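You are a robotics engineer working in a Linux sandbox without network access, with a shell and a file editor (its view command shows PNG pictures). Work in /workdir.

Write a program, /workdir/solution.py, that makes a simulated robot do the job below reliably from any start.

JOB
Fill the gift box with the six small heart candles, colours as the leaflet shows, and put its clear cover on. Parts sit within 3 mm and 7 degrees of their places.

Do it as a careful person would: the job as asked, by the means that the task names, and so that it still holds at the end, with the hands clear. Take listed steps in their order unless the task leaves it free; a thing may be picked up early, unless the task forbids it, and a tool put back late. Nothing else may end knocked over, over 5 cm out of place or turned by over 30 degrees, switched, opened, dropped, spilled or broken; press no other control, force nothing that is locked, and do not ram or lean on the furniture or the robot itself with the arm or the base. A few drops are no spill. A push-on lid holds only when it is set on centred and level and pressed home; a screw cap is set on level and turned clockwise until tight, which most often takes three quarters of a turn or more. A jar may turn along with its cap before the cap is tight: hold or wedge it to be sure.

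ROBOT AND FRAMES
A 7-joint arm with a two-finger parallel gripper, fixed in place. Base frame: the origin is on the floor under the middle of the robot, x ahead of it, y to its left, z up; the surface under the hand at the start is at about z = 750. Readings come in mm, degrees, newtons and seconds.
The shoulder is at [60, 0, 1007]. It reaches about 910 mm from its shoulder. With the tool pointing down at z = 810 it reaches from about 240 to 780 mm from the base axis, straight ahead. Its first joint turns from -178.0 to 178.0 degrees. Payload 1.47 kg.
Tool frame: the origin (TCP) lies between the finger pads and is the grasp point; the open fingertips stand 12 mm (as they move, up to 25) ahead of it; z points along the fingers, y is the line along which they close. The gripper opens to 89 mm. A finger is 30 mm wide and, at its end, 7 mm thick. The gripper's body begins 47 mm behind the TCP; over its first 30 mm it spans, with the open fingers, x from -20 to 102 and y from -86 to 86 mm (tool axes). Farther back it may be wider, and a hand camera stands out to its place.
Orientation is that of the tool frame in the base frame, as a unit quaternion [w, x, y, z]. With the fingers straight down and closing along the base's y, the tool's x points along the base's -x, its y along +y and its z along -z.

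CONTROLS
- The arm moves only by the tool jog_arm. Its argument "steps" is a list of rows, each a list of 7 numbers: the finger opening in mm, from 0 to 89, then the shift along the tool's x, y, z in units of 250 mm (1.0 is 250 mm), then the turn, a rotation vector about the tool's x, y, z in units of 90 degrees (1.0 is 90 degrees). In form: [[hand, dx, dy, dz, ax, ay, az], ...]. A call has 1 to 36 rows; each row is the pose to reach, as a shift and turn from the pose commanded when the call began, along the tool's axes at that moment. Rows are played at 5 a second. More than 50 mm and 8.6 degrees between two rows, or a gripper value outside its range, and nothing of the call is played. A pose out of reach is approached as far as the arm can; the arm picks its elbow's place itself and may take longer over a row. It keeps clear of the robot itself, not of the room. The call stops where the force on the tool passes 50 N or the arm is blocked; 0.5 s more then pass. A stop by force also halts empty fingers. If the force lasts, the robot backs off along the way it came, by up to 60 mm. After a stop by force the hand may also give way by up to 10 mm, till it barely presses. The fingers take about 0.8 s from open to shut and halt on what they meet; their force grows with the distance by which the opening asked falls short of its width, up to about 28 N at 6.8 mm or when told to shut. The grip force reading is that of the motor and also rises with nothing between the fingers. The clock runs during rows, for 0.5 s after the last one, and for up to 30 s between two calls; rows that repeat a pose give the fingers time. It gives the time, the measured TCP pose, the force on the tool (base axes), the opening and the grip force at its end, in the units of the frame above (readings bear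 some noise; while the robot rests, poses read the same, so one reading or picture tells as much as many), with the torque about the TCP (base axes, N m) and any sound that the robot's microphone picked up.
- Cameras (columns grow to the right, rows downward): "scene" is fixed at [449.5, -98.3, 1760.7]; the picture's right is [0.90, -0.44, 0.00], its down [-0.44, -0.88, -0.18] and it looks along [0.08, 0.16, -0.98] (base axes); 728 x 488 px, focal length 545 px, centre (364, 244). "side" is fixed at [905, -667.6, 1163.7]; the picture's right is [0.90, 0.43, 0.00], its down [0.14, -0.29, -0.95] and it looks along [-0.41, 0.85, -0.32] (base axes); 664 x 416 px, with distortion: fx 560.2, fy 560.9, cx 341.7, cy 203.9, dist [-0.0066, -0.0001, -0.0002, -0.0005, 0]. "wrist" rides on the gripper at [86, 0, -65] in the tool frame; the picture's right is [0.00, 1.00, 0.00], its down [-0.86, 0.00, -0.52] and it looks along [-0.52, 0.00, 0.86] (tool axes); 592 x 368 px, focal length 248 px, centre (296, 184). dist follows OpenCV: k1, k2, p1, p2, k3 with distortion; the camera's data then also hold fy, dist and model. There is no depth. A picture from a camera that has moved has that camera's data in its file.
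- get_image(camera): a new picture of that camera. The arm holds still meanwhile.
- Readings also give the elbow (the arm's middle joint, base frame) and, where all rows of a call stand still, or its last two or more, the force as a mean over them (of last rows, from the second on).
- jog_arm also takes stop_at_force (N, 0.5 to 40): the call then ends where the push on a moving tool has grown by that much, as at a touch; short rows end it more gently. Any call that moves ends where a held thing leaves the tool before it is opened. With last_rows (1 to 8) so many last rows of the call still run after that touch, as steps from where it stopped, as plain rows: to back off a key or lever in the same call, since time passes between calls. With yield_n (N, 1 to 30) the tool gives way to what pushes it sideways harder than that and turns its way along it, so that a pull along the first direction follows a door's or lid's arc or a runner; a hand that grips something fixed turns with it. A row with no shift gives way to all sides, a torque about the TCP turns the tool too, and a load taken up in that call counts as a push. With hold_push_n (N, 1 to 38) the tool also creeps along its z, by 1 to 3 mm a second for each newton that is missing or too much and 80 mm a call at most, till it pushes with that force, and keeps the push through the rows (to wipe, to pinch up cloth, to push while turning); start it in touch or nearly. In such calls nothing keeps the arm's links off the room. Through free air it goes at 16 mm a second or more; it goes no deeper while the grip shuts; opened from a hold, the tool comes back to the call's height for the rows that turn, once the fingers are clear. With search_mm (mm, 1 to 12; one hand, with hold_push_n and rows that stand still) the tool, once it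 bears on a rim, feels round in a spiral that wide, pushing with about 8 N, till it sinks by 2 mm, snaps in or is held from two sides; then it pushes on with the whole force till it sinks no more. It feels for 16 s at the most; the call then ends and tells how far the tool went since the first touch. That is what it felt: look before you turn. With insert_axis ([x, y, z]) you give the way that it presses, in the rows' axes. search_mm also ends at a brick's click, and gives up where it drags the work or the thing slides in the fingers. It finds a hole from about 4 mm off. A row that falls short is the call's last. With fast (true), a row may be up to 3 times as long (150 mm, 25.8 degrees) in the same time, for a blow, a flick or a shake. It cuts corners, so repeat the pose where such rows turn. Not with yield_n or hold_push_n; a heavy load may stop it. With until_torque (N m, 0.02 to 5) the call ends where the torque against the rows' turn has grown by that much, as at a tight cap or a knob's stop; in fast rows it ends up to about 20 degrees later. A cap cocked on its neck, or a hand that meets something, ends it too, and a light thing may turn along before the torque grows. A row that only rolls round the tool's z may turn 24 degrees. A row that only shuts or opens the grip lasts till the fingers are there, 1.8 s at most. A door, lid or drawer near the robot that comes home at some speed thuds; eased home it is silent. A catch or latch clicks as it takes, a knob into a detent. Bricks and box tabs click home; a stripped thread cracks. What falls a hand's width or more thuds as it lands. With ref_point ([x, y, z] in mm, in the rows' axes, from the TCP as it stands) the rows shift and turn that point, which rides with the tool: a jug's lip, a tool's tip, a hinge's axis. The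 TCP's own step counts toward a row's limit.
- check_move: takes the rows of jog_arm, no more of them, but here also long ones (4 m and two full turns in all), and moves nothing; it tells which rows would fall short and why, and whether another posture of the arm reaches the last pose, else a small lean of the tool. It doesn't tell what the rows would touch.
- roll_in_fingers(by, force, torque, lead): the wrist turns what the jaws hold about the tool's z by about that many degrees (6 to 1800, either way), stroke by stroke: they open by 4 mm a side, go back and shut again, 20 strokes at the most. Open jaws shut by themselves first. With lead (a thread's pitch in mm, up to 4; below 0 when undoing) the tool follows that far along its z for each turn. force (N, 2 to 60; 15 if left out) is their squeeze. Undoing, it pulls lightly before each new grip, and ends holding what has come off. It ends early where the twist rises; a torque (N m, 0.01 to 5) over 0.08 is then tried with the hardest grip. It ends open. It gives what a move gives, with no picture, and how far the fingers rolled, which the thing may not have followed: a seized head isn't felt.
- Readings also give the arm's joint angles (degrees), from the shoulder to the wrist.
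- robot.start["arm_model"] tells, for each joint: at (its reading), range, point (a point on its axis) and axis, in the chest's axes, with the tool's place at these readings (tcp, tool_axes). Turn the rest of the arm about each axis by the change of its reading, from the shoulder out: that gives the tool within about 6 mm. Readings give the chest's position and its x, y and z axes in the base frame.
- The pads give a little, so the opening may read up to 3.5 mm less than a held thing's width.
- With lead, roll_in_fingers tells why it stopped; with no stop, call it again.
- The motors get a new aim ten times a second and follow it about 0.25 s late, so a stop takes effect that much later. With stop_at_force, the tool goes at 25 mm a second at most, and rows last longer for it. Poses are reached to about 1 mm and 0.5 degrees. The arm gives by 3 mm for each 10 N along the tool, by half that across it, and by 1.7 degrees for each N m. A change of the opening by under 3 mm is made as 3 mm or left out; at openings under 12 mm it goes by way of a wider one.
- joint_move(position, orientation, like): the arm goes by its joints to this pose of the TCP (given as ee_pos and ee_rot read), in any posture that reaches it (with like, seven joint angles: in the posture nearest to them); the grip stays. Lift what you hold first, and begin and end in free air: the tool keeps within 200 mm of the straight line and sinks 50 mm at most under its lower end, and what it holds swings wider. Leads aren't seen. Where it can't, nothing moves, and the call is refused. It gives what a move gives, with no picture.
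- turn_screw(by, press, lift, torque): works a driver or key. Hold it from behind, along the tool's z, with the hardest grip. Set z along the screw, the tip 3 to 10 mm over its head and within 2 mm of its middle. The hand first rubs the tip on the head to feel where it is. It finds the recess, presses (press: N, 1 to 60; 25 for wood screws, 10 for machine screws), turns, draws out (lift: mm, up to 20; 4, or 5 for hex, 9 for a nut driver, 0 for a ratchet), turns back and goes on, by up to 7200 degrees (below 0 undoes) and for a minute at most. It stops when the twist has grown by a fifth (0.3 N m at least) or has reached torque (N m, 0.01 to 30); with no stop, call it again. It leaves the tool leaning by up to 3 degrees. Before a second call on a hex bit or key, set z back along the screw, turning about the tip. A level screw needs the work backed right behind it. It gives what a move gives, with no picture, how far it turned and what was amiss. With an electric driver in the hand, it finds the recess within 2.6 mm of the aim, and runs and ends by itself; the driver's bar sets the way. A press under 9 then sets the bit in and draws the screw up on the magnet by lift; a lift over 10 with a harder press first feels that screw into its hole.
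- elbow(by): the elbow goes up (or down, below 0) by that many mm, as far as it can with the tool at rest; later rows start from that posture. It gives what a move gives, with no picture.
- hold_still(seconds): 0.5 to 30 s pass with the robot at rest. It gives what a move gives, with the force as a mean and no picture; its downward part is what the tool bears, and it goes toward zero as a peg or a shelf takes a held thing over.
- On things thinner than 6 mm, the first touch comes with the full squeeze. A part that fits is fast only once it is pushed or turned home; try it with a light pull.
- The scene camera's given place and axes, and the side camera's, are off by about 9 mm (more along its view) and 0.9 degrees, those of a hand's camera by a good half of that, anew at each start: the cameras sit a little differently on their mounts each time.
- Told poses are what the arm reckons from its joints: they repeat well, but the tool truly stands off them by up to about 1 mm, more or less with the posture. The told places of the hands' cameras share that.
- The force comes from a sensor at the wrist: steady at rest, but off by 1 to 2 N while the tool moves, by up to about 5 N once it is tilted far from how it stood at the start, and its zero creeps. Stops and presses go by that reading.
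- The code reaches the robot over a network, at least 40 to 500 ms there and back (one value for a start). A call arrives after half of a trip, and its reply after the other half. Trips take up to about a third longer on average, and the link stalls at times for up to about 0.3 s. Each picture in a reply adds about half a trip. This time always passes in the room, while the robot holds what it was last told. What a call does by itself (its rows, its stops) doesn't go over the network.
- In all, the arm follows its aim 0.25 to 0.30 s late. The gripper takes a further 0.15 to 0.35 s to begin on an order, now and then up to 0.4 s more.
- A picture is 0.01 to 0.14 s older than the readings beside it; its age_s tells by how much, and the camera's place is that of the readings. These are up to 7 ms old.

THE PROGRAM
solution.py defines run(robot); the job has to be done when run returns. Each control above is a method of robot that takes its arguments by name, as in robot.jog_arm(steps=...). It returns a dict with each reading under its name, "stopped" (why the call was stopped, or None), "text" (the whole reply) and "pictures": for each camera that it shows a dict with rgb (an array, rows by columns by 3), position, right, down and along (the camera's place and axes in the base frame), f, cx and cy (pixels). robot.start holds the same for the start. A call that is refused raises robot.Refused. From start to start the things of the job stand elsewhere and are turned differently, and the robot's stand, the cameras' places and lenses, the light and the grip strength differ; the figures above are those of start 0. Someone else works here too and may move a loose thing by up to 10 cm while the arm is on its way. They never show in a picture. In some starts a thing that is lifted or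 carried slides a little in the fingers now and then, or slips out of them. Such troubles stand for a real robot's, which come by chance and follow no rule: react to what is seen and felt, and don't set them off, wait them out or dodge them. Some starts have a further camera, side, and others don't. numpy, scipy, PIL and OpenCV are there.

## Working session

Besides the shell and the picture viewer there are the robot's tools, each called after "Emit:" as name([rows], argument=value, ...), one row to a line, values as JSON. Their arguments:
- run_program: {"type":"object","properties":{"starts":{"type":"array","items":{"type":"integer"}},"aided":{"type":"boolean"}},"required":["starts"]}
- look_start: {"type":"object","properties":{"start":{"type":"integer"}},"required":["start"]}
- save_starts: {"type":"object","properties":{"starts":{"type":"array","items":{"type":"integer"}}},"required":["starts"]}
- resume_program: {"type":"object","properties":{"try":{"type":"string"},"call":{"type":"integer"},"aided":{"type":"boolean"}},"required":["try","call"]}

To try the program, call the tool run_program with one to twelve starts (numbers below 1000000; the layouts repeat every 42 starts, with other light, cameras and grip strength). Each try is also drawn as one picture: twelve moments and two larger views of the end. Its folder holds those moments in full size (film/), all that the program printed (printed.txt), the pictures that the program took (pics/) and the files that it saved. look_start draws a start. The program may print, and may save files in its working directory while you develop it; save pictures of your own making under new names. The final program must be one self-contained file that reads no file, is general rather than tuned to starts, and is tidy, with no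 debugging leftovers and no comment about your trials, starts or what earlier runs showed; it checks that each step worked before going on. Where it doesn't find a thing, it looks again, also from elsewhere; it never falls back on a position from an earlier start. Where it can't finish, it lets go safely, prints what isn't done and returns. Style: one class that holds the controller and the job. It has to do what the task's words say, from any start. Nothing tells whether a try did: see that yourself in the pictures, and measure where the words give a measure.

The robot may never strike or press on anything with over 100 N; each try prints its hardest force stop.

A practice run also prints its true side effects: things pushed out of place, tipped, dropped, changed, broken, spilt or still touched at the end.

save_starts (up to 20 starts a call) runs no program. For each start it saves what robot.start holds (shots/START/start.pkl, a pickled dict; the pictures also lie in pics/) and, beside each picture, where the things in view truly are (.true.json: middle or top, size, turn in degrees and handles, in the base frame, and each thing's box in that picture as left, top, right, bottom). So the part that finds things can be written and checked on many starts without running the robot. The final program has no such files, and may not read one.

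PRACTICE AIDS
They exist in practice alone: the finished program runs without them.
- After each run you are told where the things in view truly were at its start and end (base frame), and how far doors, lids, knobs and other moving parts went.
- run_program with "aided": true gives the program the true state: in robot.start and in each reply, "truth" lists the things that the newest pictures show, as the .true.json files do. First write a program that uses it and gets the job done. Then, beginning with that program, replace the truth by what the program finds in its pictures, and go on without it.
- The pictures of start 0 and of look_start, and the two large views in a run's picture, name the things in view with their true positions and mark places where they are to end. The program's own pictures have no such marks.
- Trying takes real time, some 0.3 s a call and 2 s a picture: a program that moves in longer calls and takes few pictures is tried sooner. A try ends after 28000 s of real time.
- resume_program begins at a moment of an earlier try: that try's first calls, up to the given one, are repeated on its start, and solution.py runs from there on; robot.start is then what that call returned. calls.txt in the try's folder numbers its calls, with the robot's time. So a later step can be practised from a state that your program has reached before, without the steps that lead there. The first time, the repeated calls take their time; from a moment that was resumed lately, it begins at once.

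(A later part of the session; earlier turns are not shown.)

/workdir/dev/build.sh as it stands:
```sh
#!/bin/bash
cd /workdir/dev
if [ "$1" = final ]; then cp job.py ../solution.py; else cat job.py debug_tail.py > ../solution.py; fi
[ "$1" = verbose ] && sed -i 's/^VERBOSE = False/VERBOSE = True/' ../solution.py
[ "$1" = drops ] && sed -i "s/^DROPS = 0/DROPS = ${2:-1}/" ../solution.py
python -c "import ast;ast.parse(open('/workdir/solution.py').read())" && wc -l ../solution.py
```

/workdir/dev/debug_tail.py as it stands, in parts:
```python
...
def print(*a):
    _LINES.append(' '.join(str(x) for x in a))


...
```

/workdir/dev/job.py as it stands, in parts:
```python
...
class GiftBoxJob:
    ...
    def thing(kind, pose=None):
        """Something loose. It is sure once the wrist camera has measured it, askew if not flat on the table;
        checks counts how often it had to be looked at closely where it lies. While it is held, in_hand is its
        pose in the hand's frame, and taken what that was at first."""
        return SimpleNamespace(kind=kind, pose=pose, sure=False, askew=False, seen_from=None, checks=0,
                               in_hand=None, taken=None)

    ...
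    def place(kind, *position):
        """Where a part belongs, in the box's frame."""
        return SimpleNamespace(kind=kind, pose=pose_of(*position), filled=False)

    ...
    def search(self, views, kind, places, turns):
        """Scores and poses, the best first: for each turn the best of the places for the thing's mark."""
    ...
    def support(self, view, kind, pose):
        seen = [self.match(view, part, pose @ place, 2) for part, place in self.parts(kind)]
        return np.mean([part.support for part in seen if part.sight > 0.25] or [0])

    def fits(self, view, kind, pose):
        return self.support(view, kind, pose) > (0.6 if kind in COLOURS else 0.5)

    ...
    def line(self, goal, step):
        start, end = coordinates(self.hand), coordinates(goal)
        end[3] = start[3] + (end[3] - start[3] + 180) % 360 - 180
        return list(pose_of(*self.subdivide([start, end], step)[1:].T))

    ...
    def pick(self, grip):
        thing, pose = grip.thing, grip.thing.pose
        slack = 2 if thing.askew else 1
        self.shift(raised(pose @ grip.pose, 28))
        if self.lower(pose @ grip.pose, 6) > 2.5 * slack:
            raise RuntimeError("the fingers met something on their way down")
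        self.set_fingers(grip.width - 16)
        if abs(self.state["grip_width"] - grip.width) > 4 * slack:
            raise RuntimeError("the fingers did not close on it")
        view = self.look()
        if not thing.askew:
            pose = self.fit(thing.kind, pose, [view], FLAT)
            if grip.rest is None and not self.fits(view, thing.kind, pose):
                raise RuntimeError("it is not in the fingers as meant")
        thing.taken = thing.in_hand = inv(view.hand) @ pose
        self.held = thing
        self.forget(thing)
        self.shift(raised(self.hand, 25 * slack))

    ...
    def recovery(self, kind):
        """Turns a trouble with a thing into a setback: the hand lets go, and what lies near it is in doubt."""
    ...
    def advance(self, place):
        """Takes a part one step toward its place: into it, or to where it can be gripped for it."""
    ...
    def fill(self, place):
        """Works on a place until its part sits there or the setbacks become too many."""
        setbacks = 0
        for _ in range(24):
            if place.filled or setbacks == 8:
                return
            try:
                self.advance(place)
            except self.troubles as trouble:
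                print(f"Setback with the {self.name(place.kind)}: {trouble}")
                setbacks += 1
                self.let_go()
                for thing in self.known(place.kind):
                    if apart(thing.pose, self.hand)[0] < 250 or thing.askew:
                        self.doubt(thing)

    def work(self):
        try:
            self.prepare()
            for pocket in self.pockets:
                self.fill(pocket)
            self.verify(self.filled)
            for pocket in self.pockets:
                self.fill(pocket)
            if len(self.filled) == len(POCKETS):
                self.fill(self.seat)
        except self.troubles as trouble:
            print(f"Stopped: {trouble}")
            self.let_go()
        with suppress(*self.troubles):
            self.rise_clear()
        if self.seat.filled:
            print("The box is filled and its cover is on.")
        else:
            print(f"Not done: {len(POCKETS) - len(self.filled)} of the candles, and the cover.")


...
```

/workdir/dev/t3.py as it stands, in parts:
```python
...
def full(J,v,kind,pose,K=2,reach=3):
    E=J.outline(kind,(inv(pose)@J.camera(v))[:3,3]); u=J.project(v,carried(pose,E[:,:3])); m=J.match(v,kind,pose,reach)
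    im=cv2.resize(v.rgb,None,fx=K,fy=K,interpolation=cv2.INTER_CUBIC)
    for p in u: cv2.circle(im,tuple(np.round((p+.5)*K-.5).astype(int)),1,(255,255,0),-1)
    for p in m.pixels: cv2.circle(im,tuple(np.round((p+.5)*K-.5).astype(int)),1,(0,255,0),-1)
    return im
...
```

```bash
cd /workdir/dev && cat > t36.py <<'E'
import glob,re,numpy as np,sys
import cv2
rows=[]
NUD=[(0, 0), (0, 0), (0, -2), (2, 0), (0, 2), (-2, 0)]
for f in sorted(glob.glob('/workdir/runs/0[23]*/debug.txt')):
    if int(f.split('/')[-2][:3])<24: continue
    T=open(f).read()
    m=re.search(r'CAL True \[.*?\] box\[\s*(\S+)\s+(\S+)\s+(\S+)\s+(\S+)',T)
    if not m: continue
    a=np.radians(float(m[4])); R=np.array([[np.cos(a),np.sin(a)],[-np.sin(a),np.cos(a)]])
    last=None;k=0
    for l in T.split('\n'):
        if 'CHOOSE' in l: k=0; last=None; g=re.search(r'grip \[(.*?)\]',l)[1].split()
        if 'Setback' in l: last=None
        m=re.search(r'inhand .* (red|teal|purple) \[(.*?)\] yaw(\S+) tilt(\d+) \| box \[(.*?)\] yaw(\S+)',l)
        if m: last=m
        m=re.search(r'lower\(insert\) left (\S+)',l)
        if m and last:
            ec=np.array(last[2].split(),float); eb=np.array(last[5].split(),float)
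            off=R@(eb-ec)[:2]+NUD[k]; rows.append((f.split('/')[-2],last[1],k,*off,float(last[6])-float(last[3]),int(last[4]),float(m[1]),float(g[1]))); k+=1; last=None
A=np.array([r[2:] for r in rows]); bad=A[:,5]>7
print(len(A),'first tries',(A[:,0]==0).sum(),'touch',(bad&(A[:,0]==0)).sum())
for k in range(6): s=A[:,0]==k; print(k,s.sum(),(bad&s).sum())
for c in('red','purple','teal'):
    s=np.array([r[1]==c for r in rows])&(A[:,0]==0); print(c,s.sum(),bad[s].sum(),A[s,1:4].mean(0).round(2),A[s,1:4].std(0).round(2))
im=np.full((700,700,3),255,np.uint8)
for v in range(-4,5): cv2.line(im,(350+v*80,0),(350+v*80,700),(220,)*3 if v else (0,0,0)); cv2.line(im,(0,350+v*80),(700,350+v*80),(220,)*3 if v else (0,0,0))
for a,b in zip(A,bad): cv2.circle(im,(int(350+a[1]*80),int(350-a[2]*80)),5 if b else 3,(0,0,255) if b else (0,160,0),-1)
cv2.imwrite('v/ins.png',im)
for r,b in zip(rows,bad):
    if b: print(r[0],r[1],r[2],np.round(r[3:],1))
E
python3 t36.py
```

```text
437 first tries 342 touch 51
0 342 51
1 51 28
2 28 7
3 7 6
4 6 3
5 3 2
red 114 10 [-0.11 -0.36  0.2 ] [0.6  0.92 0.67]
purple 114 22 [ 0.03 -0.4   0.06] [0.71 1.24 0.72]
teal 114 19 [ 0.01 -0.47  0.16] [0.58 0.95 0.6 ]
024_start25 teal 0 [ -0.1   0.2   0.7   0.   10.3 -80. ]
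024_start25 teal 1 [  0.4   0.4   0.3   2.   12.5 -80. ]
024_start26 purple 0 [  1.2   2.8   0.    3.   13.7 -80. ]
024_start26 purple 1 [  0.7   2.1  -0.1   4.   14.  -80. ]
024_start29 purple 0 [ 0.1 -3.3 -0.9  0.  11.3 90. ]
024_start29 purple 1 [-0.2 -1.9  0.3  0.  11.1 90. ]
024_start29 purple 2 [ 0.5 -3.5 -0.2  0.  10.9 90. ]
024_start44 red 0 [  0.3   1.3   1.2   3.   11.  -80. ]
024_start63 teal 0 [ 1.  -0.3  0.1  0.   9.  90. ]
024_start63 teal 1 [ 0.6  0.1  0.1  0.   9.4 90. ]
024_start63 teal 2 [ 0.9 -1.6  0.4  0.   9.3 90. ]
024_start63 teal 3 [ 3.1  0.9  0.6  1.  10.5 90. ]
024_start63 teal 4 [ 0.8  2.1  0.   0.  10.  90. ]
024_start63 purple 0 [ -0.4   1.4   0.3   1.   12.1 -90. ]
024_start9 purple 0 [ -0.3   2.1   0.2   2.   12.6 -80. ]
024_start9 teal 0 [  1.3   0.6   0.9   4.   11.3 -90. ]
026_start27 teal 0 [-0.2 -2.2  0.2  1.  11.6 90. ]
026_start60 teal 0 [-0.4  1.8  0.3  1.   9.6 90. ]
026_start60 teal 1 [ 0.1  0.4 -0.2  1.   9.3 90. ]
026_start69 teal 0 [-0.7 -2.3 -0.3  0.  11.1 90. ]
027_start111 purple 0 [  0.2   1.   -0.7   4.   13.4 -80. ]
027_start111 purple 1 [  0.5   2.2  -0.1   4.   14.  -80. ]
027_start49 red 0 [  0.8   1.1   1.    3.   10.7 -80. ]
027_start49 red 1 [  1.1   1.2   1.2   3.   10.9 -80. ]
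027_start49 purple 0 [-0.1 -3.1  0.   1.  11.6 90. ]
027_start49 purple 1 [ 0.3 -3.5 -1.1  1.  10.7 90. ]
027_start49 purple 2 [ 0.3 -4.1 -0.4  2.  13.1 90. ]
027_start49 purple 3 [ 2.2 -2.4 -0.5  2.  12.3 90. ]
027_start51 purple 0 [ -0.4   2.4   0.2   3.   13.1 -80. ]
027_start51 purple 1 [  0.7   2.5   0.1   3.   13.6 -80. ]
027_start51 teal 0 [  0.5  -0.2   0.2   4.   10.2 -90. ]
027_start51 teal 1 [  1.1  -0.4   0.2   4.   10.7 -90. ]
028_start59 teal 0 [-1.8 -1.9  0.   0.  11.9 90. ]
028_start62 teal 0 [ 0.5 -0.5  0.1  0.  10.7 90. ]
028_start62 purple 0 [ 0.4 -0.8  0.2  0.  10.2 90. ]
028_start64 purple 0 [  0.4   2.6   1.    3.   13.  -90. ]
028_start65 red 0 [ -0.2   1.6  -0.7   2.   13.4 -80. ]
028_start65 red 1 [ -0.9   0.9   0.5   2.   12.9 -80. ]
028_start65 purple 0 [  0.7   1.6   0.2   1.   10.9 -90. ]
028_start65 purple 1 [  0.1   0.4   0.    2.   10.9 -90. ]
029_start101 teal 0 [ -0.1   0.9  -0.7   4.   10.  -80. ]
029_start101 teal 1 [  0.3   0.1   0.7   6.    9.9 -80. ]
029_start103 red 0 [  1.9   1.5   0.6   2.    9.8 -70. ]
029_start103 red 1 [  1.3   1.5   0.9   2.    9.5 -70. ]
029_start103 purple 0 [  1.4   1.4   0.2   0.   12.7 -70. ]
029_start103 teal 0 [  0.1   0.4   1.6   3.   10.1 -70. ]
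029_start103 purple 0 [ -4.5   3.1  -0.8   0.    8.8 130. ]
029_start103 purple 1 [ -5.1   3.6  -0.9   0.    9.1 130. ]
029_start103 purple 2 [ -5.3   2.1  -0.8   1.    9.  130. ]
029_start103 purple 3 [ -3.7   3.2  -0.4   1.    9.4 130. ]
029_start103 purple 4 [ -4.5   5.2  -0.9   1.    8.7 130. ]
029_start103 purple 5 [ -7.6   3.6  -0.9   1.    9.6 130. ]
029_start105 purple 0 [  0.6   1.    1.1   2.   11.  -80. ]
029_start105 purple 1 [  0.3   2.    1.1   2.   10.9 -80. ]
029_start105 teal 0 [ 0.1 -2.3  0.1  0.  11.5 90. ]
029_start105 purple 0 [  0.8  -0.1  -0.7   1.   10.5 -90. ]
029_start105 purple 1 [  0.4   0.3   0.1   4.   10.7 -90. ]
029_start70 purple 0 [  0.6   0.9  -0.2   1.   10.6 -80. ]
029_start70 purple 1 [  0.6   1.8   0.3   2.   10.8 -80. ]
029_start71 teal 0 [  1.1   1.4   0.2   0.   12.1 -80. ]
029_start71 teal 1 [  0.5   0.9   0.1   2.   11.2 -80. ]
029_start84 purple 0 [ 0.4 -2.3 -0.7  0.  11.1 90. ]
029_start88 teal 0 [ -0.6   0.1   0.    1.   10.2 -80. ]
029_start88 red 0 [  0.3   1.1  -0.7   5.   11.  -80. ]
029_start88 red 1 [ -0.4   1.   -1.2   4.   12.3 -80. ]
029_start99 purple 0 [  0.7   1.4   2.2   2.   10.7 -70. ]
029_start99 purple 1 [  0.9   0.9   0.7   1.   12.  -70. ]
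030_start103 red 0 [ -0.5   2.7   0.2   0.   13.2 -70. ]
030_start103 red 1 [ -0.5   2.1   0.1   2.   13.7 -70. ]
030_start103 purple 0 [  1.    1.8   1.    0.   14.4 -70. ]
030_start103 teal 0 [  0.2   1.    0.    0.   10.6 -70. ]
030_start103 purple 0 [  0.6  -2.2  -1.    0.   11.6 130. ]
030_start104 teal 0 [-0.1 -1.2 -0.1  0.  11.4 90. ]
030_start104 teal 1 [-0.2 -0.7 -0.1  0.  10.9 90. ]
030_start104 teal 2 [ 1.1 -2.5 -0.3  0.  10.5 90. ]
030_start104 teal 3 [ 2.7 -0.   0.9  0.  11.3 90. ]
030_start104 red 0 [-0.3 -0.6  0.1  0.  11.  80. ]
030_start104 purple 0 [-0.4 -1.6  0.   0.  11.5 90. ]
030_start104 purple 1 [ 0.7 -1.7  0.   1.  11.7 90. ]
030_start104 purple 2 [ 0.3 -4.2 -0.1  1.  13.2 90. ]
030_start104 purple 3 [ 3.2 -2.2  0.   1.  13.4 90. ]
030_start105 red 0 [  0.9   0.3   1.8   3.    9.4 -80. ]
030_start105 teal 0 [-0.6 -2.5  0.   0.  11.1 90. ]
030_start105 purple 0 [ -0.   -0.3  -0.9   1.   10.8 -90. ]
030_start105 purple 1 [  0.8   0.2  -0.9   4.   11.2 -90. ]
030_start49 red 0 [ -0.1   1.4   1.    3.   11.  -80. ]
030_start49 red 1 [ -0.9   1.2   1.    3.   11.8 -80. ]
033_start36 teal 0 [  -1.2    1.5   -0.2    0.    11.1 -100. ]
033_start36 purple 0 [   0.5    1.2   -1.7    2.    10.6 -100. ]
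033_start840034 red 0 [ -0.2   1.4   0.9   0.   11.  -70. ]
033_start840034 red 1 [ -0.5   1.   -0.2   1.   14.  -70. ]
033_start840034 teal 0 [-0.6 -1.6  0.1  0.  10.9 90. ]
033_start840034 teal 1 [-0.9 -1.   0.2  1.  11.  90. ]
033_start840034 teal 2 [-0.2 -2.4  0.2  2.  11.1 90. ]
033_start840034 teal 3 [ 1.9  1.4 -0.1  0.  10.1 90. ]
033_start840034 teal 4 [-0.3  3.2  0.1  1.  11.9 90. ]
033_start840034 teal 5 [-2.1  1.3  0.   1.   8.6 90. ]
```

View /workdir/dev/v/ins.png

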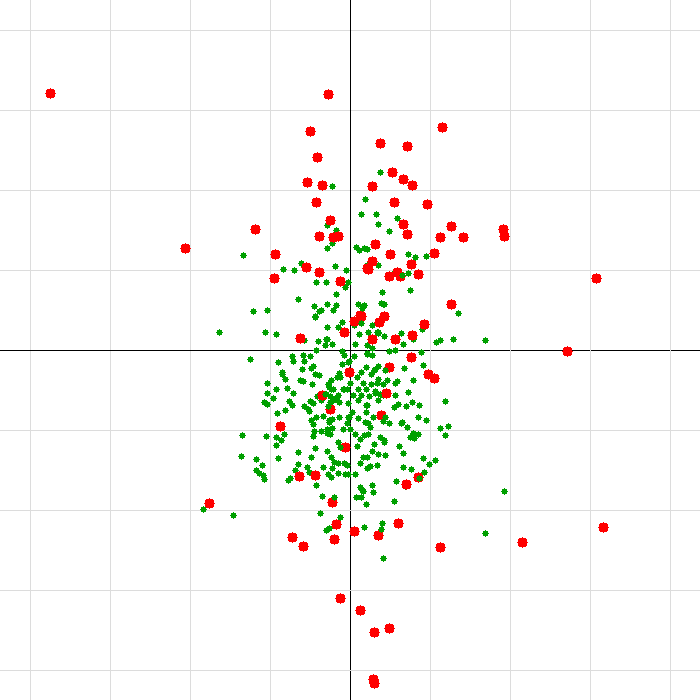

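```bash
cd /workdir/dev && python3 - <<'E'
s=open('job.py').read()
old=s[s.index("        setbacks = 0\n        for _ in range(24):"):s.index("    def work(self):")]
new='''        self.setbacks = 0
        for _ in range(24):
            if place.filled or self.setbacks == 8:
                return
            with self.recovery(place.kind):
                self.advance(place)

'''
s=s.replace(old,new)
old='''            if grip.rest is None and not self.fits(view, thing.kind, pose):
                raise RuntimeError("it is not in the fingers as meant")
'''
new='''            # In the hand's shadow only the near half of the outline may show.
            if grip.rest is None and self.support(view, thing.kind, pose) < 0.35:
                raise RuntimeError("it is not in the fingers as meant")
'''
assert s.count(old)==1
s=s.replace(old,new)
open('job.py','w').write(s)
E
cp job.py job_v6.py; diff job_v5.py job_v6.py; ./build.sh final; python3 -m pyflakes ../solution.py 2>&1 | head; awk 'length>120' ../solution.py | wc -l
python3 - <<'E'
import ast,re,collections
s=open('/workdir/solution.py').read(); t=ast.parse(s)
names=[n.name for n in ast.walk(t) if isinstance(n,ast.FunctionDef)]
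print('dup defs',[k for k,v in collections.Counter(names).items() if v>1])
print('unused',[n for n in names if len(re.findall(r'\b'+n+r'\b',s))<2])
st={n.attr for n in ast.walk(t) if isinstance(n,ast.Attribute) and isinstance(n.ctx,ast.Store)}
ld={n.attr for n in ast.walk(t) if isinstance(n,ast.Attribute) and isinstance(n.ctx,ast.Load)}
print('attrs never read',st-ld)
E
```

```text
1245c1245,1246
<             if grip.rest is None and not self.fits(view, thing.kind, pose):
---
>             # In the hand's shadow only the near half of the outline may show.
>             if grip.rest is None and self.support(view, thing.kind, pose) < 0.35:
1389c1390
<         setbacks = 0
---
>         self.setbacks = 0
1391c1392
<             if place.filled or setbacks == 8:
---
>             if place.filled or self.setbacks == 8:
1393c1394
<             try:
---
>             with self.recovery(place.kind):
1395,1401d1395
<             except self.troubles as trouble:
<                 print(f"Setback with the {self.name(place.kind)}: {trouble}")
<                 setbacks += 1
<                 self.let_go()
<                 for thing in self.known(place.kind):
<                     if apart(thing.pose, self.hand)[0] < 250 or thing.askew:
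<                         self.doubt(thing)
1419 ../solution.py
python3.13: No module named pyflakes
0
dup defs []
unused ['run', '__init__']
attrs never read set()
```

Emit:
run_program(starts=[840034,840023,840017], aided=false)

```text
start 840034: the program ran to its end; ended at 350 s after 207 calls; force stops 0; side effects: none; picture: runs/034_start840034/film.png
truly, at the start (base frame, mm): heart gift box middle [690.0, 65.0, 759.0], turned -48.0 degrees; small red heart candle middle [507.0, 59.0, 762.0], turned -12.0 degrees; small purple heart candle middle [600.0, -44.0, 762.0], turned 67.0 degrees; small teal heart candle middle [454.0, 112.0, 762.0], turned -41.0 degrees; small teal heart candle middle [520.0, 221.0, 762.0], turned 87.0 degrees; small red heart candle middle [704.0, 288.0, 762.0], turned -116.0 degrees; small purple heart candle middle [638.0, 358.0, 762.0], turned 116.0 degrees; clear gift box cover middle [820.0, -133.0, 780.0], turned 60.0 degrees; toy frog middle [600.0, 463.0, 814.0], turned -59.0 degrees
truly, at the end (base frame, mm): heart gift box middle [690.0, 65.0, 759.0], turned -48.0 degrees; small red heart candle middle [669.0, 139.0, 771.0], turned -47.0 degrees; small purple heart candle middle [715.0, 87.0, 771.0], turned -47.0 degrees; small teal heart candle middle [617.0, 93.0, 771.0], turned -48.0 degrees; small teal heart candle middle [761.0, 35.0, 771.0], turned -47.0 degrees; small red heart candle middle [664.0, 42.0, 771.0], turned -49.0 degrees; small purple heart candle middle [710.0, -10.0, 771.0], turned -47.0 degrees; clear gift box cover middle [690.0, 65.0, 785.0], turned -48.0 degrees
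The leaflet shows red, purple, teal behind teal, red, purple
The box is filled and its cover is on.

start 840023: the program ran to its end; ended at 404 s after 235 calls; force stops 0; side effects: none; picture: runs/034_start840023/film.png
truly, at the start (base frame, mm): heart gift box middle [729.0, 28.0, 759.0], turned -46.0 degrees; small red heart candle middle [564.0, 144.0, 762.0], turned 69.0 degrees; small purple heart candle middle [624.0, 313.0, 762.0], turned -28.0 degrees; small teal heart candle middle [502.0, 55.0, 762.0], turned -132.0 degrees; small teal heart candle middle [493.0, 214.0, 762.0], turned 117.0 degrees; small red heart candle middle [602.0, -46.0, 762.0], turned -137.0 degrees; small purple heart candle middle [648.0, 229.0, 762.0], turned -167.0 degrees; clear gift box cover middle [843.0, -158.0, 780.0], turned 43.0 degrees; toy frog middle [600.0, 463.0, 814.0], turned -59.0 degrees; toy mouse middle [568.0, 504.0, 803.0], turned -59.0 degrees; toy owl middle [644.0, 504.0, 846.0], turned -59.0 degrees; toy pig middle [609.0, 538.0, 847.0], turned -59.0 degrees; toy duck middle [546.0, 529.0, 792.0], turned -53.0 degrees; toy crab middle [510.0, 548.0, 797.0], turned -53.0 degrees; toy chick middle [575.0, 573.0, 847.0], turned -59.0 degrees; clear display stand middle [571.0, 538.0, 783.0], turned -45.0 degrees
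truly, at the end (base frame, mm): heart gift box middle [731.0, 30.0, 759.0], turned -47.0 degrees; small red heart candle middle [707.0, 102.0, 771.0], turned -47.0 degrees; small purple heart candle middle [755.0, 52.0, 771.0], turned -46.0 degrees; small teal heart candle middle [657.0, 57.0, 771.0], turned -46.0 degrees; small teal heart candle middle [803.0, 2.0, 771.0], turned -47.0 degrees; small red heart candle middle [706.0, 5.0, 771.0], turned -47.0 degrees; small purple heart candle middle [754.0, -46.0, 771.0], turned -47.0 degrees; clear gift box cover middle [731.0, 29.0, 785.0], turned -47.0 degrees
The leaflet shows red, purple, teal behind teal, red, purple
Setback with the teal candle: it has shifted too far in the fingers
Setback with the cover: it slipped out of the fingers
The box is filled and its cover is on.

start 840017: the program ran to its end; ended at 286 s after 183 calls; force stops 0; side effects: none; picture: runs/034_start840017/film.png
truly, at the start (base frame, mm): heart gift box middle [724.0, 32.0, 759.0], turned -44.0 degrees; small red heart candle middle [540.0, 107.0, 762.0], turned 136.0 degrees; small purple heart candle middle [633.0, 331.0, 762.0], turned -105.0 degrees; small teal heart candle middle [675.0, -117.0, 762.0], turned 78.0 degrees; small teal heart candle middle [527.0, -22.0, 762.0], turned -136.0 degrees; small red heart candle middle [541.0, 232.0, 762.0], turned -27.0 degrees; small purple heart candle middle [454.0, 136.0, 762.0], turned -159.0 degrees; clear gift box cover middle [836.0, -167.0, 780.0], turned 42.0 degrees; pink bauble middle [406.0, 591.0, 785.0], turned -45.0 degrees; bright pink case lid middle [439.0, 646.0, 847.0], turned to 0.0 degrees (shut 0.0, open 170.0); toy crab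 middle [510.0, 548.0, 797.0], turned -53.0 degrees; toy lamb middle [485.0, 573.0, 796.0], turned -53.0 degrees; clear craft case lid middle [382.0, 652.0, 820.0], turned to -0.0 degrees (shut 0.0, open 170.0); bright pink case middle [448.0, 655.0, 846.0], turned -45.0 degrees; toy mouse middle [568.0, 504.0, 803.0], turned -59.0 degrees; clear craft case middle [391.0, 661.0, 820.0], turned -45.0 degrees
truly, at the end (base frame, mm): heart gift box middle [727.0, 33.0, 759.0], turned -44.0 degrees; small red heart candle middle [702.0, 7.0, 771.0], turned -43.0 degrees; small purple heart candle middle [749.0, 56.0, 771.0], turned -43.0 degrees; small teal heart candle middle [652.0, 56.0, 771.0], turned -43.0 degrees; small teal heart candle middle [801.0, 7.0, 771.0], turned -44.0 degrees; small red heart candle middle [699.0, 105.0, 771.0], turned -43.0 degrees; small purple heart candle middle [753.0, -41.0, 771.0], turned -44.0 degrees; clear gift box cover middle [727.0, 33.0, 785.0], turned -44.0 degrees
truly, parts that move: bright pink case lid turns from 0 (shut) to 170 (open) degrees: 0 at the start, 0 to 0 on the way, 0 at the end; clear craft case lid turns from 0 (shut) to 170 (open) degrees: -0 at the start, -0 to -0 on the way, -0 at the end
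The leaflet shows red, purple, teal behind teal, red, purple
The box is filled and its cover is on.
```

Emit:
run_program(starts=[882002,882005,882009,882012,882015,882019,882021,882025,882028,882032,882037,882040], aided=false)

```text
start 882002: the program ran to its end; ended at 318 s after 182 calls; force stops 0; side effects: none; picture: runs/035_start882002/film.png
truly, at the start (base frame, mm): heart gift box middle [673.0, 134.0, 759.0], turned -40.0 degrees; small red heart candle middle [550.0, 61.0, 762.0], turned 137.0 degrees; small purple heart candle middle [446.0, 318.0, 762.0], turned -175.0 degrees; small teal heart candle middle [546.0, 395.0, 762.0], turned -40.0 degrees; small teal heart candle middle [558.0, 292.0, 762.0], turned -166.0 degrees; small red heart candle middle [401.0, 239.0, 762.0], turned -63.0 degrees; small purple heart candle middle [493.0, 106.0, 762.0], turned 159.0 degrees; clear gift box cover middle [800.0, -40.0, 780.0], turned 44.0 degrees
truly, at the end (base frame, mm): heart gift box middle [673.0, 134.0, 759.0], turned -40.0 degrees; small red heart candle middle [649.0, 106.0, 771.0], turned -40.0 degrees; small purple heart candle middle [695.0, 159.0, 771.0], turned -40.0 degrees; small teal heart candle middle [748.0, 113.0, 771.0], turned -40.0 degrees; small teal heart candle middle [597.0, 151.0, 771.0], turned -40.0 degrees; small red heart candle middle [641.0, 203.0, 771.0], turned -41.0 degrees; small purple heart candle middle [703.0, 61.0, 771.0], turned -41.0 degrees; clear gift box cover middle [673.0, 133.0, 785.0], turned -41.0 degrees
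The leaflet shows red, purple, teal behind teal, red, purple
Setback with the teal candle: it slipped out of the fingers
Setback with the cover: it slipped out of the fingers
The box is filled and its cover is on.

start 882005: the program ran to its end; ended at 302 s after 178 calls; force stops 0; side effects: none; picture: runs/035_start882005/film.png
truly, at the start (base frame, mm): heart gift box middle [708.0, 179.0, 759.0], turned -52.0 degrees; small red heart candle middle [564.0, 414.0, 762.0], turned 54.0 degrees; small purple heart candle middle [638.0, 50.0, 762.0], turned 99.0 degrees; small teal heart candle middle [514.0, 248.0, 762.0], turned -81.0 degrees; small teal heart candle middle [623.0, 335.0, 762.0], turned -146.0 degrees; small red heart candle middle [557.0, 114.0, 762.0], turned -118.0 degrees; small purple heart candle middle [420.0, 287.0, 762.0], turned -32.0 degrees; clear gift box cover middle [836.0, -7.0, 780.0], turned 47.0 degrees
truly, at the end (base frame, mm): heart gift box middle [709.0, 180.0, 759.0], turned -51.0 degrees; small red heart candle middle [681.0, 158.0, 771.0], turned -52.0 degrees; small purple heart candle middle [735.0, 200.0, 771.0], turned -50.0 degrees; small teal heart candle middle [637.0, 212.0, 771.0], turned -51.0 degrees; small teal heart candle middle [779.0, 145.0, 771.0], turned -51.0 degrees; small red heart candle middle [691.0, 255.0, 771.0], turned -51.0 degrees; small purple heart candle middle [725.0, 102.0, 771.0], turned -51.0 degrees; clear gift box cover middle [709.0, 179.0, 785.0], turned -52.0 degrees
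truly, parts that move: pink table drawer slides from 0 (shut) to 210 (open) mm: 0 at the start, 0 to 0 on the way, 0 at the end
The leaflet shows red, purple, teal behind teal, red, purple
Setback with the red candle: it slipped out of the fingers
The box is filled and its cover is on.

start 882009: the program ran to its end; ended at 227 s after 146 calls; force stops 0; side effects: none; picture: runs/035_start882009/film.png
truly, at the start (base frame, mm): heart gift box middle [641.0, 33.0, 759.0], turned -45.0 degrees; small red heart candle middle [519.0, -9.0, 762.0], turned -135.0 degrees; small purple heart candle middle [599.0, 309.0, 762.0], turned 142.0 degrees; small teal heart candle middle [461.0, 226.0, 762.0], turned -41.0 degrees; small teal heart candle middle [417.0, 96.0, 762.0], turned -134.0 degrees; small red heart candle middle [508.0, 170.0, 762.0], turned -111.0 degrees; small purple heart candle middle [575.0, -89.0, 762.0], turned 157.0 degrees; clear gift box cover middle [768.0, -182.0, 780.0], turned 48.0 degrees
truly, at the end (base frame, mm): heart gift box middle [642.0, 34.0, 759.0], turned -45.0 degrees; small red heart candle middle [618.0, 9.0, 771.0], turned -45.0 degrees; small purple heart candle middle [665.0, 57.0, 771.0], turned -44.0 degrees; small teal heart candle middle [568.0, 58.0, 771.0], turned -45.0 degrees; small teal heart candle middle [715.0, 9.0, 771.0], turned -45.0 degrees; small red heart candle middle [616.0, 107.0, 771.0], turned -45.0 degrees; small purple heart candle middle [667.0, -41.0, 771.0], turned -45.0 degrees; clear gift box cover middle [642.0, 34.0, 785.0], turned -45.0 degrees; gift box leaflet middle [860.0, 106.0, 883.0], turned -47.0 degrees
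The leaflet shows red, purple, teal behind teal, red, purple
The box is filled and its cover is on.

start 882012: the program ran to its end; ended at 282 s after 180 calls; force stops 0; side effects: none; picture: runs/035_start882012/film.png
truly, at the start (base frame, mm): heart gift box middle [675.0, 212.0, 759.0], turned -44.0 degrees; small red heart candle middle [511.0, 283.0, 762.0], turned 16.0 degrees; small purple heart candle middle [501.0, 416.0, 762.0], turned -27.0 degrees; small teal heart candle middle [628.0, 417.0, 762.0], turned 105.0 degrees; small teal heart candle middle [559.0, 138.0, 762.0], turned 164.0 degrees; small red heart candle middle [386.0, 321.0, 762.0], turned -126.0 degrees; small purple heart candle middle [556.0, 482.0, 762.0], turned 58.0 degrees; clear gift box cover middle [826.0, 35.0, 780.0], turned 48.0 degrees
truly, at the end (base frame, mm): heart gift box middle [675.0, 212.0, 759.0], turned -44.0 degrees; small red heart candle middle [648.0, 283.0, 771.0], turned -43.0 degrees; small purple heart candle middle [698.0, 236.0, 771.0], turned -44.0 degrees; small teal heart candle middle [600.0, 235.0, 771.0], turned -44.0 degrees; small teal heart candle middle [748.0, 187.0, 771.0], turned -43.0 degrees; small red heart candle middle [651.0, 186.0, 771.0], turned -44.0 degrees; small purple heart candle middle [702.0, 138.0, 771.0], turned -44.0 degrees; clear gift box cover middle [676.0, 212.0, 785.0], turned -44.0 degrees
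The leaflet shows red, purple, teal behind teal, red, purple
Setback with the teal candle: it slipped out of the fingers
The box is filled and its cover is on.

start 882015: the program ran to its end; ended at 277 s after 148 calls; force stops 0; side effects: none; picture: runs/035_start882015/film.png
truly, at the start (base frame, mm): heart gift box middle [316.0, 577.0, 759.0], turned -3.0 degrees; small red heart candle middle [220.0, 434.0, 762.0], turned -23.0 degrees; small purple heart candle middle [128.0, 593.0, 762.0], turned 75.0 degrees; small teal heart candle middle [152.0, 513.0, 762.0], turned -159.0 degrees; small teal heart candle middle [380.0, 439.0, 762.0], turned 168.0 degrees; small red heart candle middle [123.0, 428.0, 762.0], turned 128.0 degrees; small purple heart candle middle [86.0, 689.0, 762.0], turned -154.0 degrees; clear gift box cover middle [544.0, 524.0, 780.0], turned 78.0 degrees; toy frog middle [-53.0, 802.0, 814.0], turned -14.0 degrees; toy mouse middle [-104.0, 808.0, 803.0], turned -14.0 degrees; toy crab middle [-176.0, 798.0, 797.0], turned -8.0 degrees; toy lamb middle [-212.0, 798.0, 796.0], turned -8.0 degrees; toy duck middle [-138.0, 810.0, 792.0], turned -8.0 degrees; toy pig middle [-99.0, 861.0, 847.0], turned -14.0 degrees; toy chick middle [-148.0, 862.0, 847.0], turned -14.0 degrees; toy owl middle [-51.0, 862.0, 846.0], turned -14.0 degrees
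truly, at the end (base frame, mm): heart gift box middle [316.0, 578.0, 759.0], turned -3.0 degrees; small red heart candle middle [314.0, 542.0, 771.0], turned -3.0 degrees; small purple heart candle middle [318.0, 610.0, 771.0], turned -3.0 degrees; small teal heart candle middle [244.0, 547.0, 771.0], turned -4.0 degrees; small teal heart candle middle [388.0, 607.0, 771.0], turned -3.0 degrees; small red heart candle middle [249.0, 614.0, 771.0], turned -3.0 degrees; small purple heart candle middle [385.0, 538.0, 771.0], turned -3.0 degrees; clear gift box cover middle [317.0, 578.0, 785.0], turned -3.0 degrees
The leaflet shows red, purple, teal behind teal, red, purple
The box is filled and its cover is on.

start 882019: the program ran to its end; ended at 353 s after 230 calls; force stops 0; side effects: none; picture: runs/035_start882019/film.png
truly, at the start (base frame, mm): heart gift box middle [687.0, 140.0, 759.0], turned -48.0 degrees; small red heart candle middle [594.0, 33.0, 762.0], turned 160.0 degrees; small purple heart candle middle [685.0, 368.0, 762.0], turned 20.0 degrees; small teal heart candle middle [541.0, 107.0, 762.0], turned -42.0 degrees; small teal heart candle middle [571.0, 443.0, 762.0], turned 121.0 degrees; small red heart candle middle [611.0, 299.0, 762.0], turned 91.0 degrees; small purple heart candle middle [524.0, 235.0, 762.0], turned 137.0 degrees; clear gift box cover middle [811.0, -54.0, 780.0], turned 52.0 degrees
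truly, at the end (base frame, mm): heart gift box middle [688.0, 140.0, 759.0], turned -49.0 degrees; small red heart candle middle [667.0, 214.0, 771.0], turned -48.0 degrees; small purple heart candle middle [707.0, 63.0, 771.0], turned -50.0 degrees; small teal heart candle middle [758.0, 108.0, 771.0], turned -48.0 degrees; small teal heart candle middle [615.0, 169.0, 771.0], turned -52.0 degrees; small red heart candle middle [661.0, 116.0, 771.0], turned -49.0 degrees; small purple heart candle middle [713.0, 161.0, 771.0], turned -47.0 degrees; clear gift box cover middle [688.0, 140.0, 785.0], turned -49.0 degrees
The leaflet shows red, purple, teal behind teal, red, purple
Setback with the purple candle: the fingers did not close on it
Setback with the teal candle: it has shifted too far in the fingers
Setback with the cover: it slipped out of the fingers
The box is filled and its cover is on.

start 882021: the program ran to its end; ended at 414 s after 208 calls; force stops 0; side effects: none; picture: runs/035_start882021/film.png
truly, at the start (base frame, mm): heart gift box middle [719.0, 106.0, 759.0], turned -43.0 degrees; small red heart candle middle [609.0, 6.0, 762.0], turned -69.0 degrees; small purple heart candle middle [622.0, 231.0, 762.0], turned 127.0 degrees; small teal heart candle middle [462.0, 150.0, 762.0], turned -36.0 degrees; small teal heart candle middle [534.0, 320.0, 762.0], turned -48.0 degrees; small red heart candle middle [645.0, 336.0, 762.0], turned 82.0 degrees; small purple heart candle middle [533.0, 106.0, 762.0], turned 40.0 degrees; clear gift box cover middle [855.0, -98.0, 780.0], turned 43.0 degrees; toy frog middle [600.0, 534.0, 814.0], turned -59.0 degrees; toy owl middle [644.0, 575.0, 846.0], turned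 -59.0 degrees; toy mouse middle [568.0, 574.0, 803.0], turned -59.0 degrees
truly, at the end (base frame, mm): heart gift box middle [718.0, 105.0, 759.0], turned -43.0 degrees; small red heart candle middle [695.0, 78.0, 771.0], turned -43.0 degrees; small purple heart candle middle [746.0, 32.0, 771.0], turned -43.0 degrees; small teal heart candle middle [643.0, 126.0, 771.0], turned -43.0 degrees; small teal heart candle middle [792.0, 81.0, 771.0], turned -42.0 degrees; small red heart candle middle [689.0, 177.0, 771.0], turned -41.0 degrees; small purple heart candle middle [741.0, 128.0, 771.0], turned -43.0 degrees; clear gift box cover middle [719.0, 105.0, 785.0], turned -43.0 degrees
The leaflet shows red, purple, teal behind teal, red, purple
Setback with the red candle: it slipped out of the fingers
The box is filled and its cover is on.

start 882025: the program ran to its end; ended at 271 s after 146 calls; force stops 0; side effects: none; picture: runs/035_start882025/film.png
truly, at the start (base frame, mm): heart gift box middle [632.0, 135.0, 759.0], turned -45.0 degrees; small red heart candle middle [556.0, 305.0, 762.0], turned -15.0 degrees; small purple heart candle middle [504.0, 18.0, 762.0], turned 107.0 degrees; small teal heart candle middle [589.0, -37.0, 762.0], turned -162.0 degrees; small teal heart candle middle [382.0, 188.0, 762.0], turned 50.0 degrees; small red heart candle middle [638.0, 357.0, 762.0], turned -122.0 degrees; small purple heart candle middle [489.0, 240.0, 762.0], turned -83.0 degrees; clear gift box cover middle [784.0, -83.0, 780.0], turned 41.0 degrees; toy frog middle [529.0, 534.0, 814.0], turned -59.0 degrees; toy owl middle [573.0, 575.0, 846.0], turned -59.0 degrees; toy mouse middle [498.0, 574.0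, 803.0], turned -59.0 degrees; toy pig middle [539.0, 608.0, 847.0], turned -59.0 degrees; toy duck middle [475.0, 600.0, 792.0], turned -53.0 degrees; toy chick middle [505.0, 644.0, 847.0], turned -59.0 degrees; toy crab middle [440.0, 618.0, 797.0], turned -53.0 degrees; clear display stand middle [500.0, 608.0, 783.0], turned -45.0 degrees
truly, at the end (base frame, mm): heart gift box middle [633.0, 136.0, 759.0], turned -45.0 degrees; small red heart candle middle [606.0, 208.0, 771.0], turned -44.0 degrees; small purple heart candle middle [655.0, 160.0, 771.0], turned -45.0 degrees; small teal heart candle middle [706.0, 110.0, 771.0], turned -44.0 degrees; small teal heart candle middle [558.0, 160.0, 771.0], turned -44.0 degrees; small red heart candle middle [608.0, 111.0, 771.0], turned -44.0 degrees; small purple heart candle middle [658.0, 62.0, 771.0], turned -45.0 degrees; clear gift box cover middle [633.0, 136.0, 785.0], turned -44.0 degrees; gift box leaflet middle [870.0, 175.0, 883.0], turned -45.0 degrees
The leaflet shows red, purple, teal behind teal, red, purple
The box is filled and its cover is on.

start 882028: the program ran to its end; ended at 243 s after 146 calls; force stops 0; side effects: none; picture: runs/035_start882028/film.png
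truly, at the start (base frame, mm): heart gift box middle [677.0, 140.0, 759.0], turned -45.0 degrees; small red heart candle middle [539.0, 76.0, 762.0], turned -98.0 degrees; small purple heart candle middle [609.0, 435.0, 762.0], turned -17.0 degrees; small teal heart candle middle [494.0, 198.0, 762.0], turned 2.0 degrees; small teal heart candle middle [455.0, 116.0, 762.0], turned 27.0 degrees; small red heart candle middle [421.0, 249.0, 762.0], turned 175.0 degrees; small purple heart candle middle [539.0, 288.0, 762.0], turned 92.0 degrees; clear gift box cover middle [796.0, -61.0, 780.0], turned 38.0 degrees
truly, at the end (base frame, mm): heart gift box middle [677.0, 140.0, 759.0], turned -45.0 degrees; small red heart candle middle [651.0, 115.0, 771.0], turned -46.0 degrees; small purple heart candle middle [701.0, 65.0, 771.0], turned -47.0 degrees; small teal heart candle middle [603.0, 164.0, 771.0], turned -45.0 degrees; small teal heart candle middle [750.0, 114.0, 771.0], turned -45.0 degrees; small red heart candle middle [650.0, 213.0, 771.0], turned -44.0 degrees; small purple heart candle middle [700.0, 163.0, 771.0], turned -45.0 degrees; clear gift box cover middle [676.0, 140.0, 785.0], turned -45.0 degrees
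The leaflet shows red, purple, teal behind teal, red, purple
The box is filled and its cover is on.

start 882032: the program ran to its end; ended at 412 s after 217 calls; force stops 0; side effects: none; picture: runs/035_start882032/film.png
truly, at the start (base frame, mm): heart gift box middle [649.0, 179.0, 759.0], turned -41.0 degrees; small red heart candle middle [479.0, 252.0, 762.0], turned -161.0 degrees; small purple heart candle middle [399.0, 175.0, 762.0], turned -91.0 degrees; small teal heart candle middle [409.0, 318.0, 762.0], turned -140.0 degrees; small teal heart candle middle [532.0, 321.0, 762.0], turned 69.0 degrees; small red heart candle middle [617.0, 443.0, 762.0], turned -73.0 degrees; small purple heart candle middle [542.0, 78.0, 762.0], turned 98.0 degrees; clear gift box cover middle [759.0, -25.0, 780.0], turned 51.0 degrees
truly, at the end (base frame, mm): heart gift box middle [647.0, 179.0, 759.0], turned -41.0 degrees; small red heart candle middle [615.0, 249.0, 771.0], turned -41.0 degrees; small purple heart candle middle [676.0, 105.0, 771.0], turned -41.0 degrees; small teal heart candle middle [570.0, 198.0, 771.0], turned -41.0 degrees; small teal heart candle middle [722.0, 158.0, 771.0], turned -41.0 degrees; small red heart candle middle [623.0, 152.0, 771.0], turned -41.0 degrees; small purple heart candle middle [668.0, 203.0, 771.0], turned -40.0 degrees; clear gift box cover middle [647.0, 179.0, 785.0], turned -41.0 degrees
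The leaflet shows red, purple, teal behind teal, red, purple
Setback with the teal candle: the fingers did not close on it
Setback with the purple candle: it did not go into its place
The box is filled and its cover is on.

start 882037: the program ran to its end; ended at 507 s after 292 calls; force stops 0; side effects: none; picture: runs/035_start882037/film.png
truly, at the start (base frame, mm): heart gift box middle [647.0, 88.0, 759.0], turned -49.0 degrees; small red heart candle middle [572.0, -45.0, 762.0], turned -170.0 degrees; small purple heart candle middle [387.0, 263.0, 762.0], turned -167.0 degrees; small teal heart candle middle [451.0, 93.0, 762.0], turned -118.0 degrees; small teal heart candle middle [510.0, 262.0, 762.0], turned 168.0 degrees; small red heart candle middle [622.0, 297.0, 762.0], turned 123.0 degrees; small purple heart candle middle [614.0, 396.0, 762.0], turned -62.0 degrees; clear gift box cover middle [793.0, -87.0, 780.0], turned -127.0 degrees
truly, at the end (base frame, mm): heart gift box middle [647.0, 88.0, 759.0], turned -49.0 degrees; small red heart candle middle [626.0, 162.0, 771.0], turned -49.0 degrees; small purple heart candle middle [671.0, 109.0, 771.0], turned -48.0 degrees; small teal heart candle middle [717.0, 57.0, 771.0], turned -49.0 degrees; small teal heart candle middle [574.0, 118.0, 771.0], turned -49.0 degrees; small red heart candle middle [620.0, 66.0, 771.0], turned -49.0 degrees; small purple heart candle middle [666.0, 11.0, 771.0], turned -49.0 degrees; clear gift box cover middle [647.0, 87.0, 785.0], turned -49.0 degrees; gift box leaflet middle [870.0, 175.0, 883.0], turned -45.0 degrees
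The leaflet shows red, purple, teal behind teal, red, purple
Setback with the red candle: the fingers did not close on it
Setback with the teal candle: it slipped out of the fingers
Setback with the teal candle: it slipped out of the fingers
Setback with the teal candle: it slipped out of the fingers
Setback with the cover: it slipped out of the fingers
The box is filled and its cover is on.

start 882040: the program ran to its end; ended at 273 s after 171 calls; force stops 0; side effects: none; picture: runs/035_start882040/film.png
truly, at the start (base frame, mm): heart gift box middle [700.0, 119.0, 759.0], turned -57.0 degrees; small red heart candle middle [580.0, 2.0, 762.0], turned 157.0 degrees; small purple heart candle middle [632.0, 395.0, 762.0], turned -62.0 degrees; small teal heart candle middle [437.0, 194.0, 762.0], turned 29.0 degrees; small teal heart candle middle [521.0, 286.0, 762.0], turned -40.0 degrees; small red heart candle middle [598.0, 317.0, 762.0], turned -84.0 degrees; small purple heart candle middle [473.0, 93.0, 762.0], turned 146.0 degrees; clear gift box cover middle [855.0, -66.0, 780.0], turned 53.0 degrees; toy frog middle [600.0, 534.0, 814.0], turned -59.0 degrees
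truly, at the end (base frame, mm): heart gift box middle [701.0, 119.0, 759.0], turned -57.0 degrees; small red heart candle middle [690.0, 196.0, 771.0], turned -57.0 degrees; small purple heart candle middle [728.0, 136.0, 771.0], turned -57.0 degrees; small teal heart candle middle [766.0, 77.0, 771.0], turned -57.0 degrees; small teal heart candle middle [633.0, 158.0, 771.0], turned -57.0 degrees; small red heart candle middle [671.0, 100.0, 771.0], turned -58.0 degrees; small purple heart candle middle [709.0, 41.0, 771.0], turned -58.0 degrees; clear gift box cover middle [701.0, 120.0, 785.0], turned -57.0 degrees
The leaflet shows red, purple, teal behind teal, red, purple
The box is filled and its cover is on.
```

```bash
cd /workdir && python3 - <<'E'
import re
s=open('dev/measure.py').read()
D='''D={
840034:"690 65 -48|r 669 139 -47|p 715 87 -47|t 617 93 -48|t 761 35 -47|r 664 42 -49|p 710 -10 -47|c 690 65 -48",
840023:"731 30 -47|r 707 102 -47|p 755 52 -46|t 657 57 -46|t 803 2 -47|r 706 5 -47|p 754 -46 -47|c 731 29 -47",
840017:"727 33 -44|r 702 7 -43|p 749 56 -43|t 652 56 -43|t 801 7 -44|r 699 105 -43|p 753 -41 -44|c 727 33 -44",
882002:"673 134 -40|r 649 106 -40|p 695 159 -40|t 748 113 -40|t 597 151 -40|r 641 203 -41|p 703 61 -41|c 673 133 -41",
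882005:"709 180 -51|r 681 158 -52|p 735 200 -50|t 637 212 -51|t 779 145 -51|r 691 255 -51|p 725 102 -51|c 709 179 -52",
882009:"642 34 -45|r 618 9 -45|p 665 57 -44|t 568 58 -45|t 715 9 -45|r 616 107 -45|p 667 -41 -45|c 642 34 -45",
882012:"675 212 -44|r 648 283 -43|p 698 236 -44|t 600 235 -44|t 748 187 -43|r 651 186 -44|p 702 138 -44|c 676 212 -44",
882015:"316 578 -3|r 314 542 -3|p 318 610 -3|t 244 547 -4|t 388 607 -3|r 249 614 -3|p 385 538 -3|c 317 578 -3",
882019:"688 140 -49|r 667 214 -48|p 707 63 -50|t 758 108 -48|t 615 169 -52|r 661 116 -49|p 713 161 -47|c 688 140 -49",
882021:"718 105 -43|r 695 78 -43|p 746 32 -43|t 643 126 -43|t 792 81 -42|r 689 177 -41|p 741 128 -43|c 719 105 -43",
882025:"633 136 -45|r 606 208 -44|p 655 160 -45|t 706 110 -44|t 558 160 -44|r 608 111 -44|p 658 62 -45|c 633 136 -44",
882028:"677 140 -45|r 651 115 -46|p 701 65 -47|t 603 164 -45|t 750 114 -45|r 650 213 -44|p 700 163 -45|c 676 140 -45",
882032:"647 179 -41|r 615 249 -41|p 676 105 -41|t 570 198 -41|t 722 158 -41|r 623 152 -41|p 668 203 -40|c 647 179 -41",
882037:"647 88 -49|r 626 162 -49|p 671 109 -48|t 717 57 -49|t 574 118 -49|r 620 66 -49|p 666 11 -49|c 647 87 -49",
882040:"701 119 -57|r 690 196 -57|p 728 136 -57|t 766 77 -57|t 633 158 -57|r 671 100 -58|p 709 41 -58|c 701 120 -57"}
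'''
exec(s[:s.index('D={')]+D+s[s.index('P=np'):])
E
cat runs/034_*/printed.txt runs/035_*/printed.txt | grep Setback | sed -E 's/(red|teal|purple) //' | sort | uniq -c
cmp solution.py runs/035_start882037/solution.py && echo unchanged; grep -n -E 'open\(|pickle|truth|DROPS|VERBOSE' solution.py
```

```text
840034 rpttrp candles max 1.5 mm 1 deg cover 0.0 mm 0 deg
840023 rpttrp candles max 1.6 mm 1 deg cover 1.0 mm 0 deg
840017 rpttrp candles max 1.3 mm 1 deg cover 0.0 mm 0 deg
882002 rpttrp candles max 1.7 mm 1 deg cover 1.0 mm 1 deg
882005 rpttrp candles max 1.6 mm 1 deg cover 1.0 mm 1 deg
882009 rpttrp candles max 1.3 mm 1 deg cover 0.0 mm 0 deg
882012 rpttrp candles max 1.3 mm 1 deg cover 1.0 mm 0 deg
882015 rpttrp candles max 1.5 mm 1 deg cover 1.0 mm 0 deg
882019 rpttrp candles max 1.1 mm 3 deg cover 0.0 mm 0 deg
882021 rpttrp candles max 1.6 mm 2 deg cover 1.0 mm 0 deg
882025 rpttrp candles max 1.4 mm 1 deg cover 0.0 mm 1 deg
882028 rpttrp candles max 1.1 mm 2 deg cover 1.0 mm 0 deg
882032 rpttrp candles max 1.7 mm 1 deg cover 0.0 mm 0 deg
882037 rpttrp candles max 1.2 mm 1 deg cover 1.0 mm 0 deg
882040 rpttrp candles max 1.3 mm 1 deg cover 1.0 mm 0 deg
      1 Setback with the candle: it did not go into its place
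      2 Setback with the candle: it has shifted too far in the fingers
      7 Setback with the candle: it slipped out of the fingers
      3 Setback with the candle: the fingers did not close on it
      4 Setback with the cover: it slipped out of the fingers
unchanged
```

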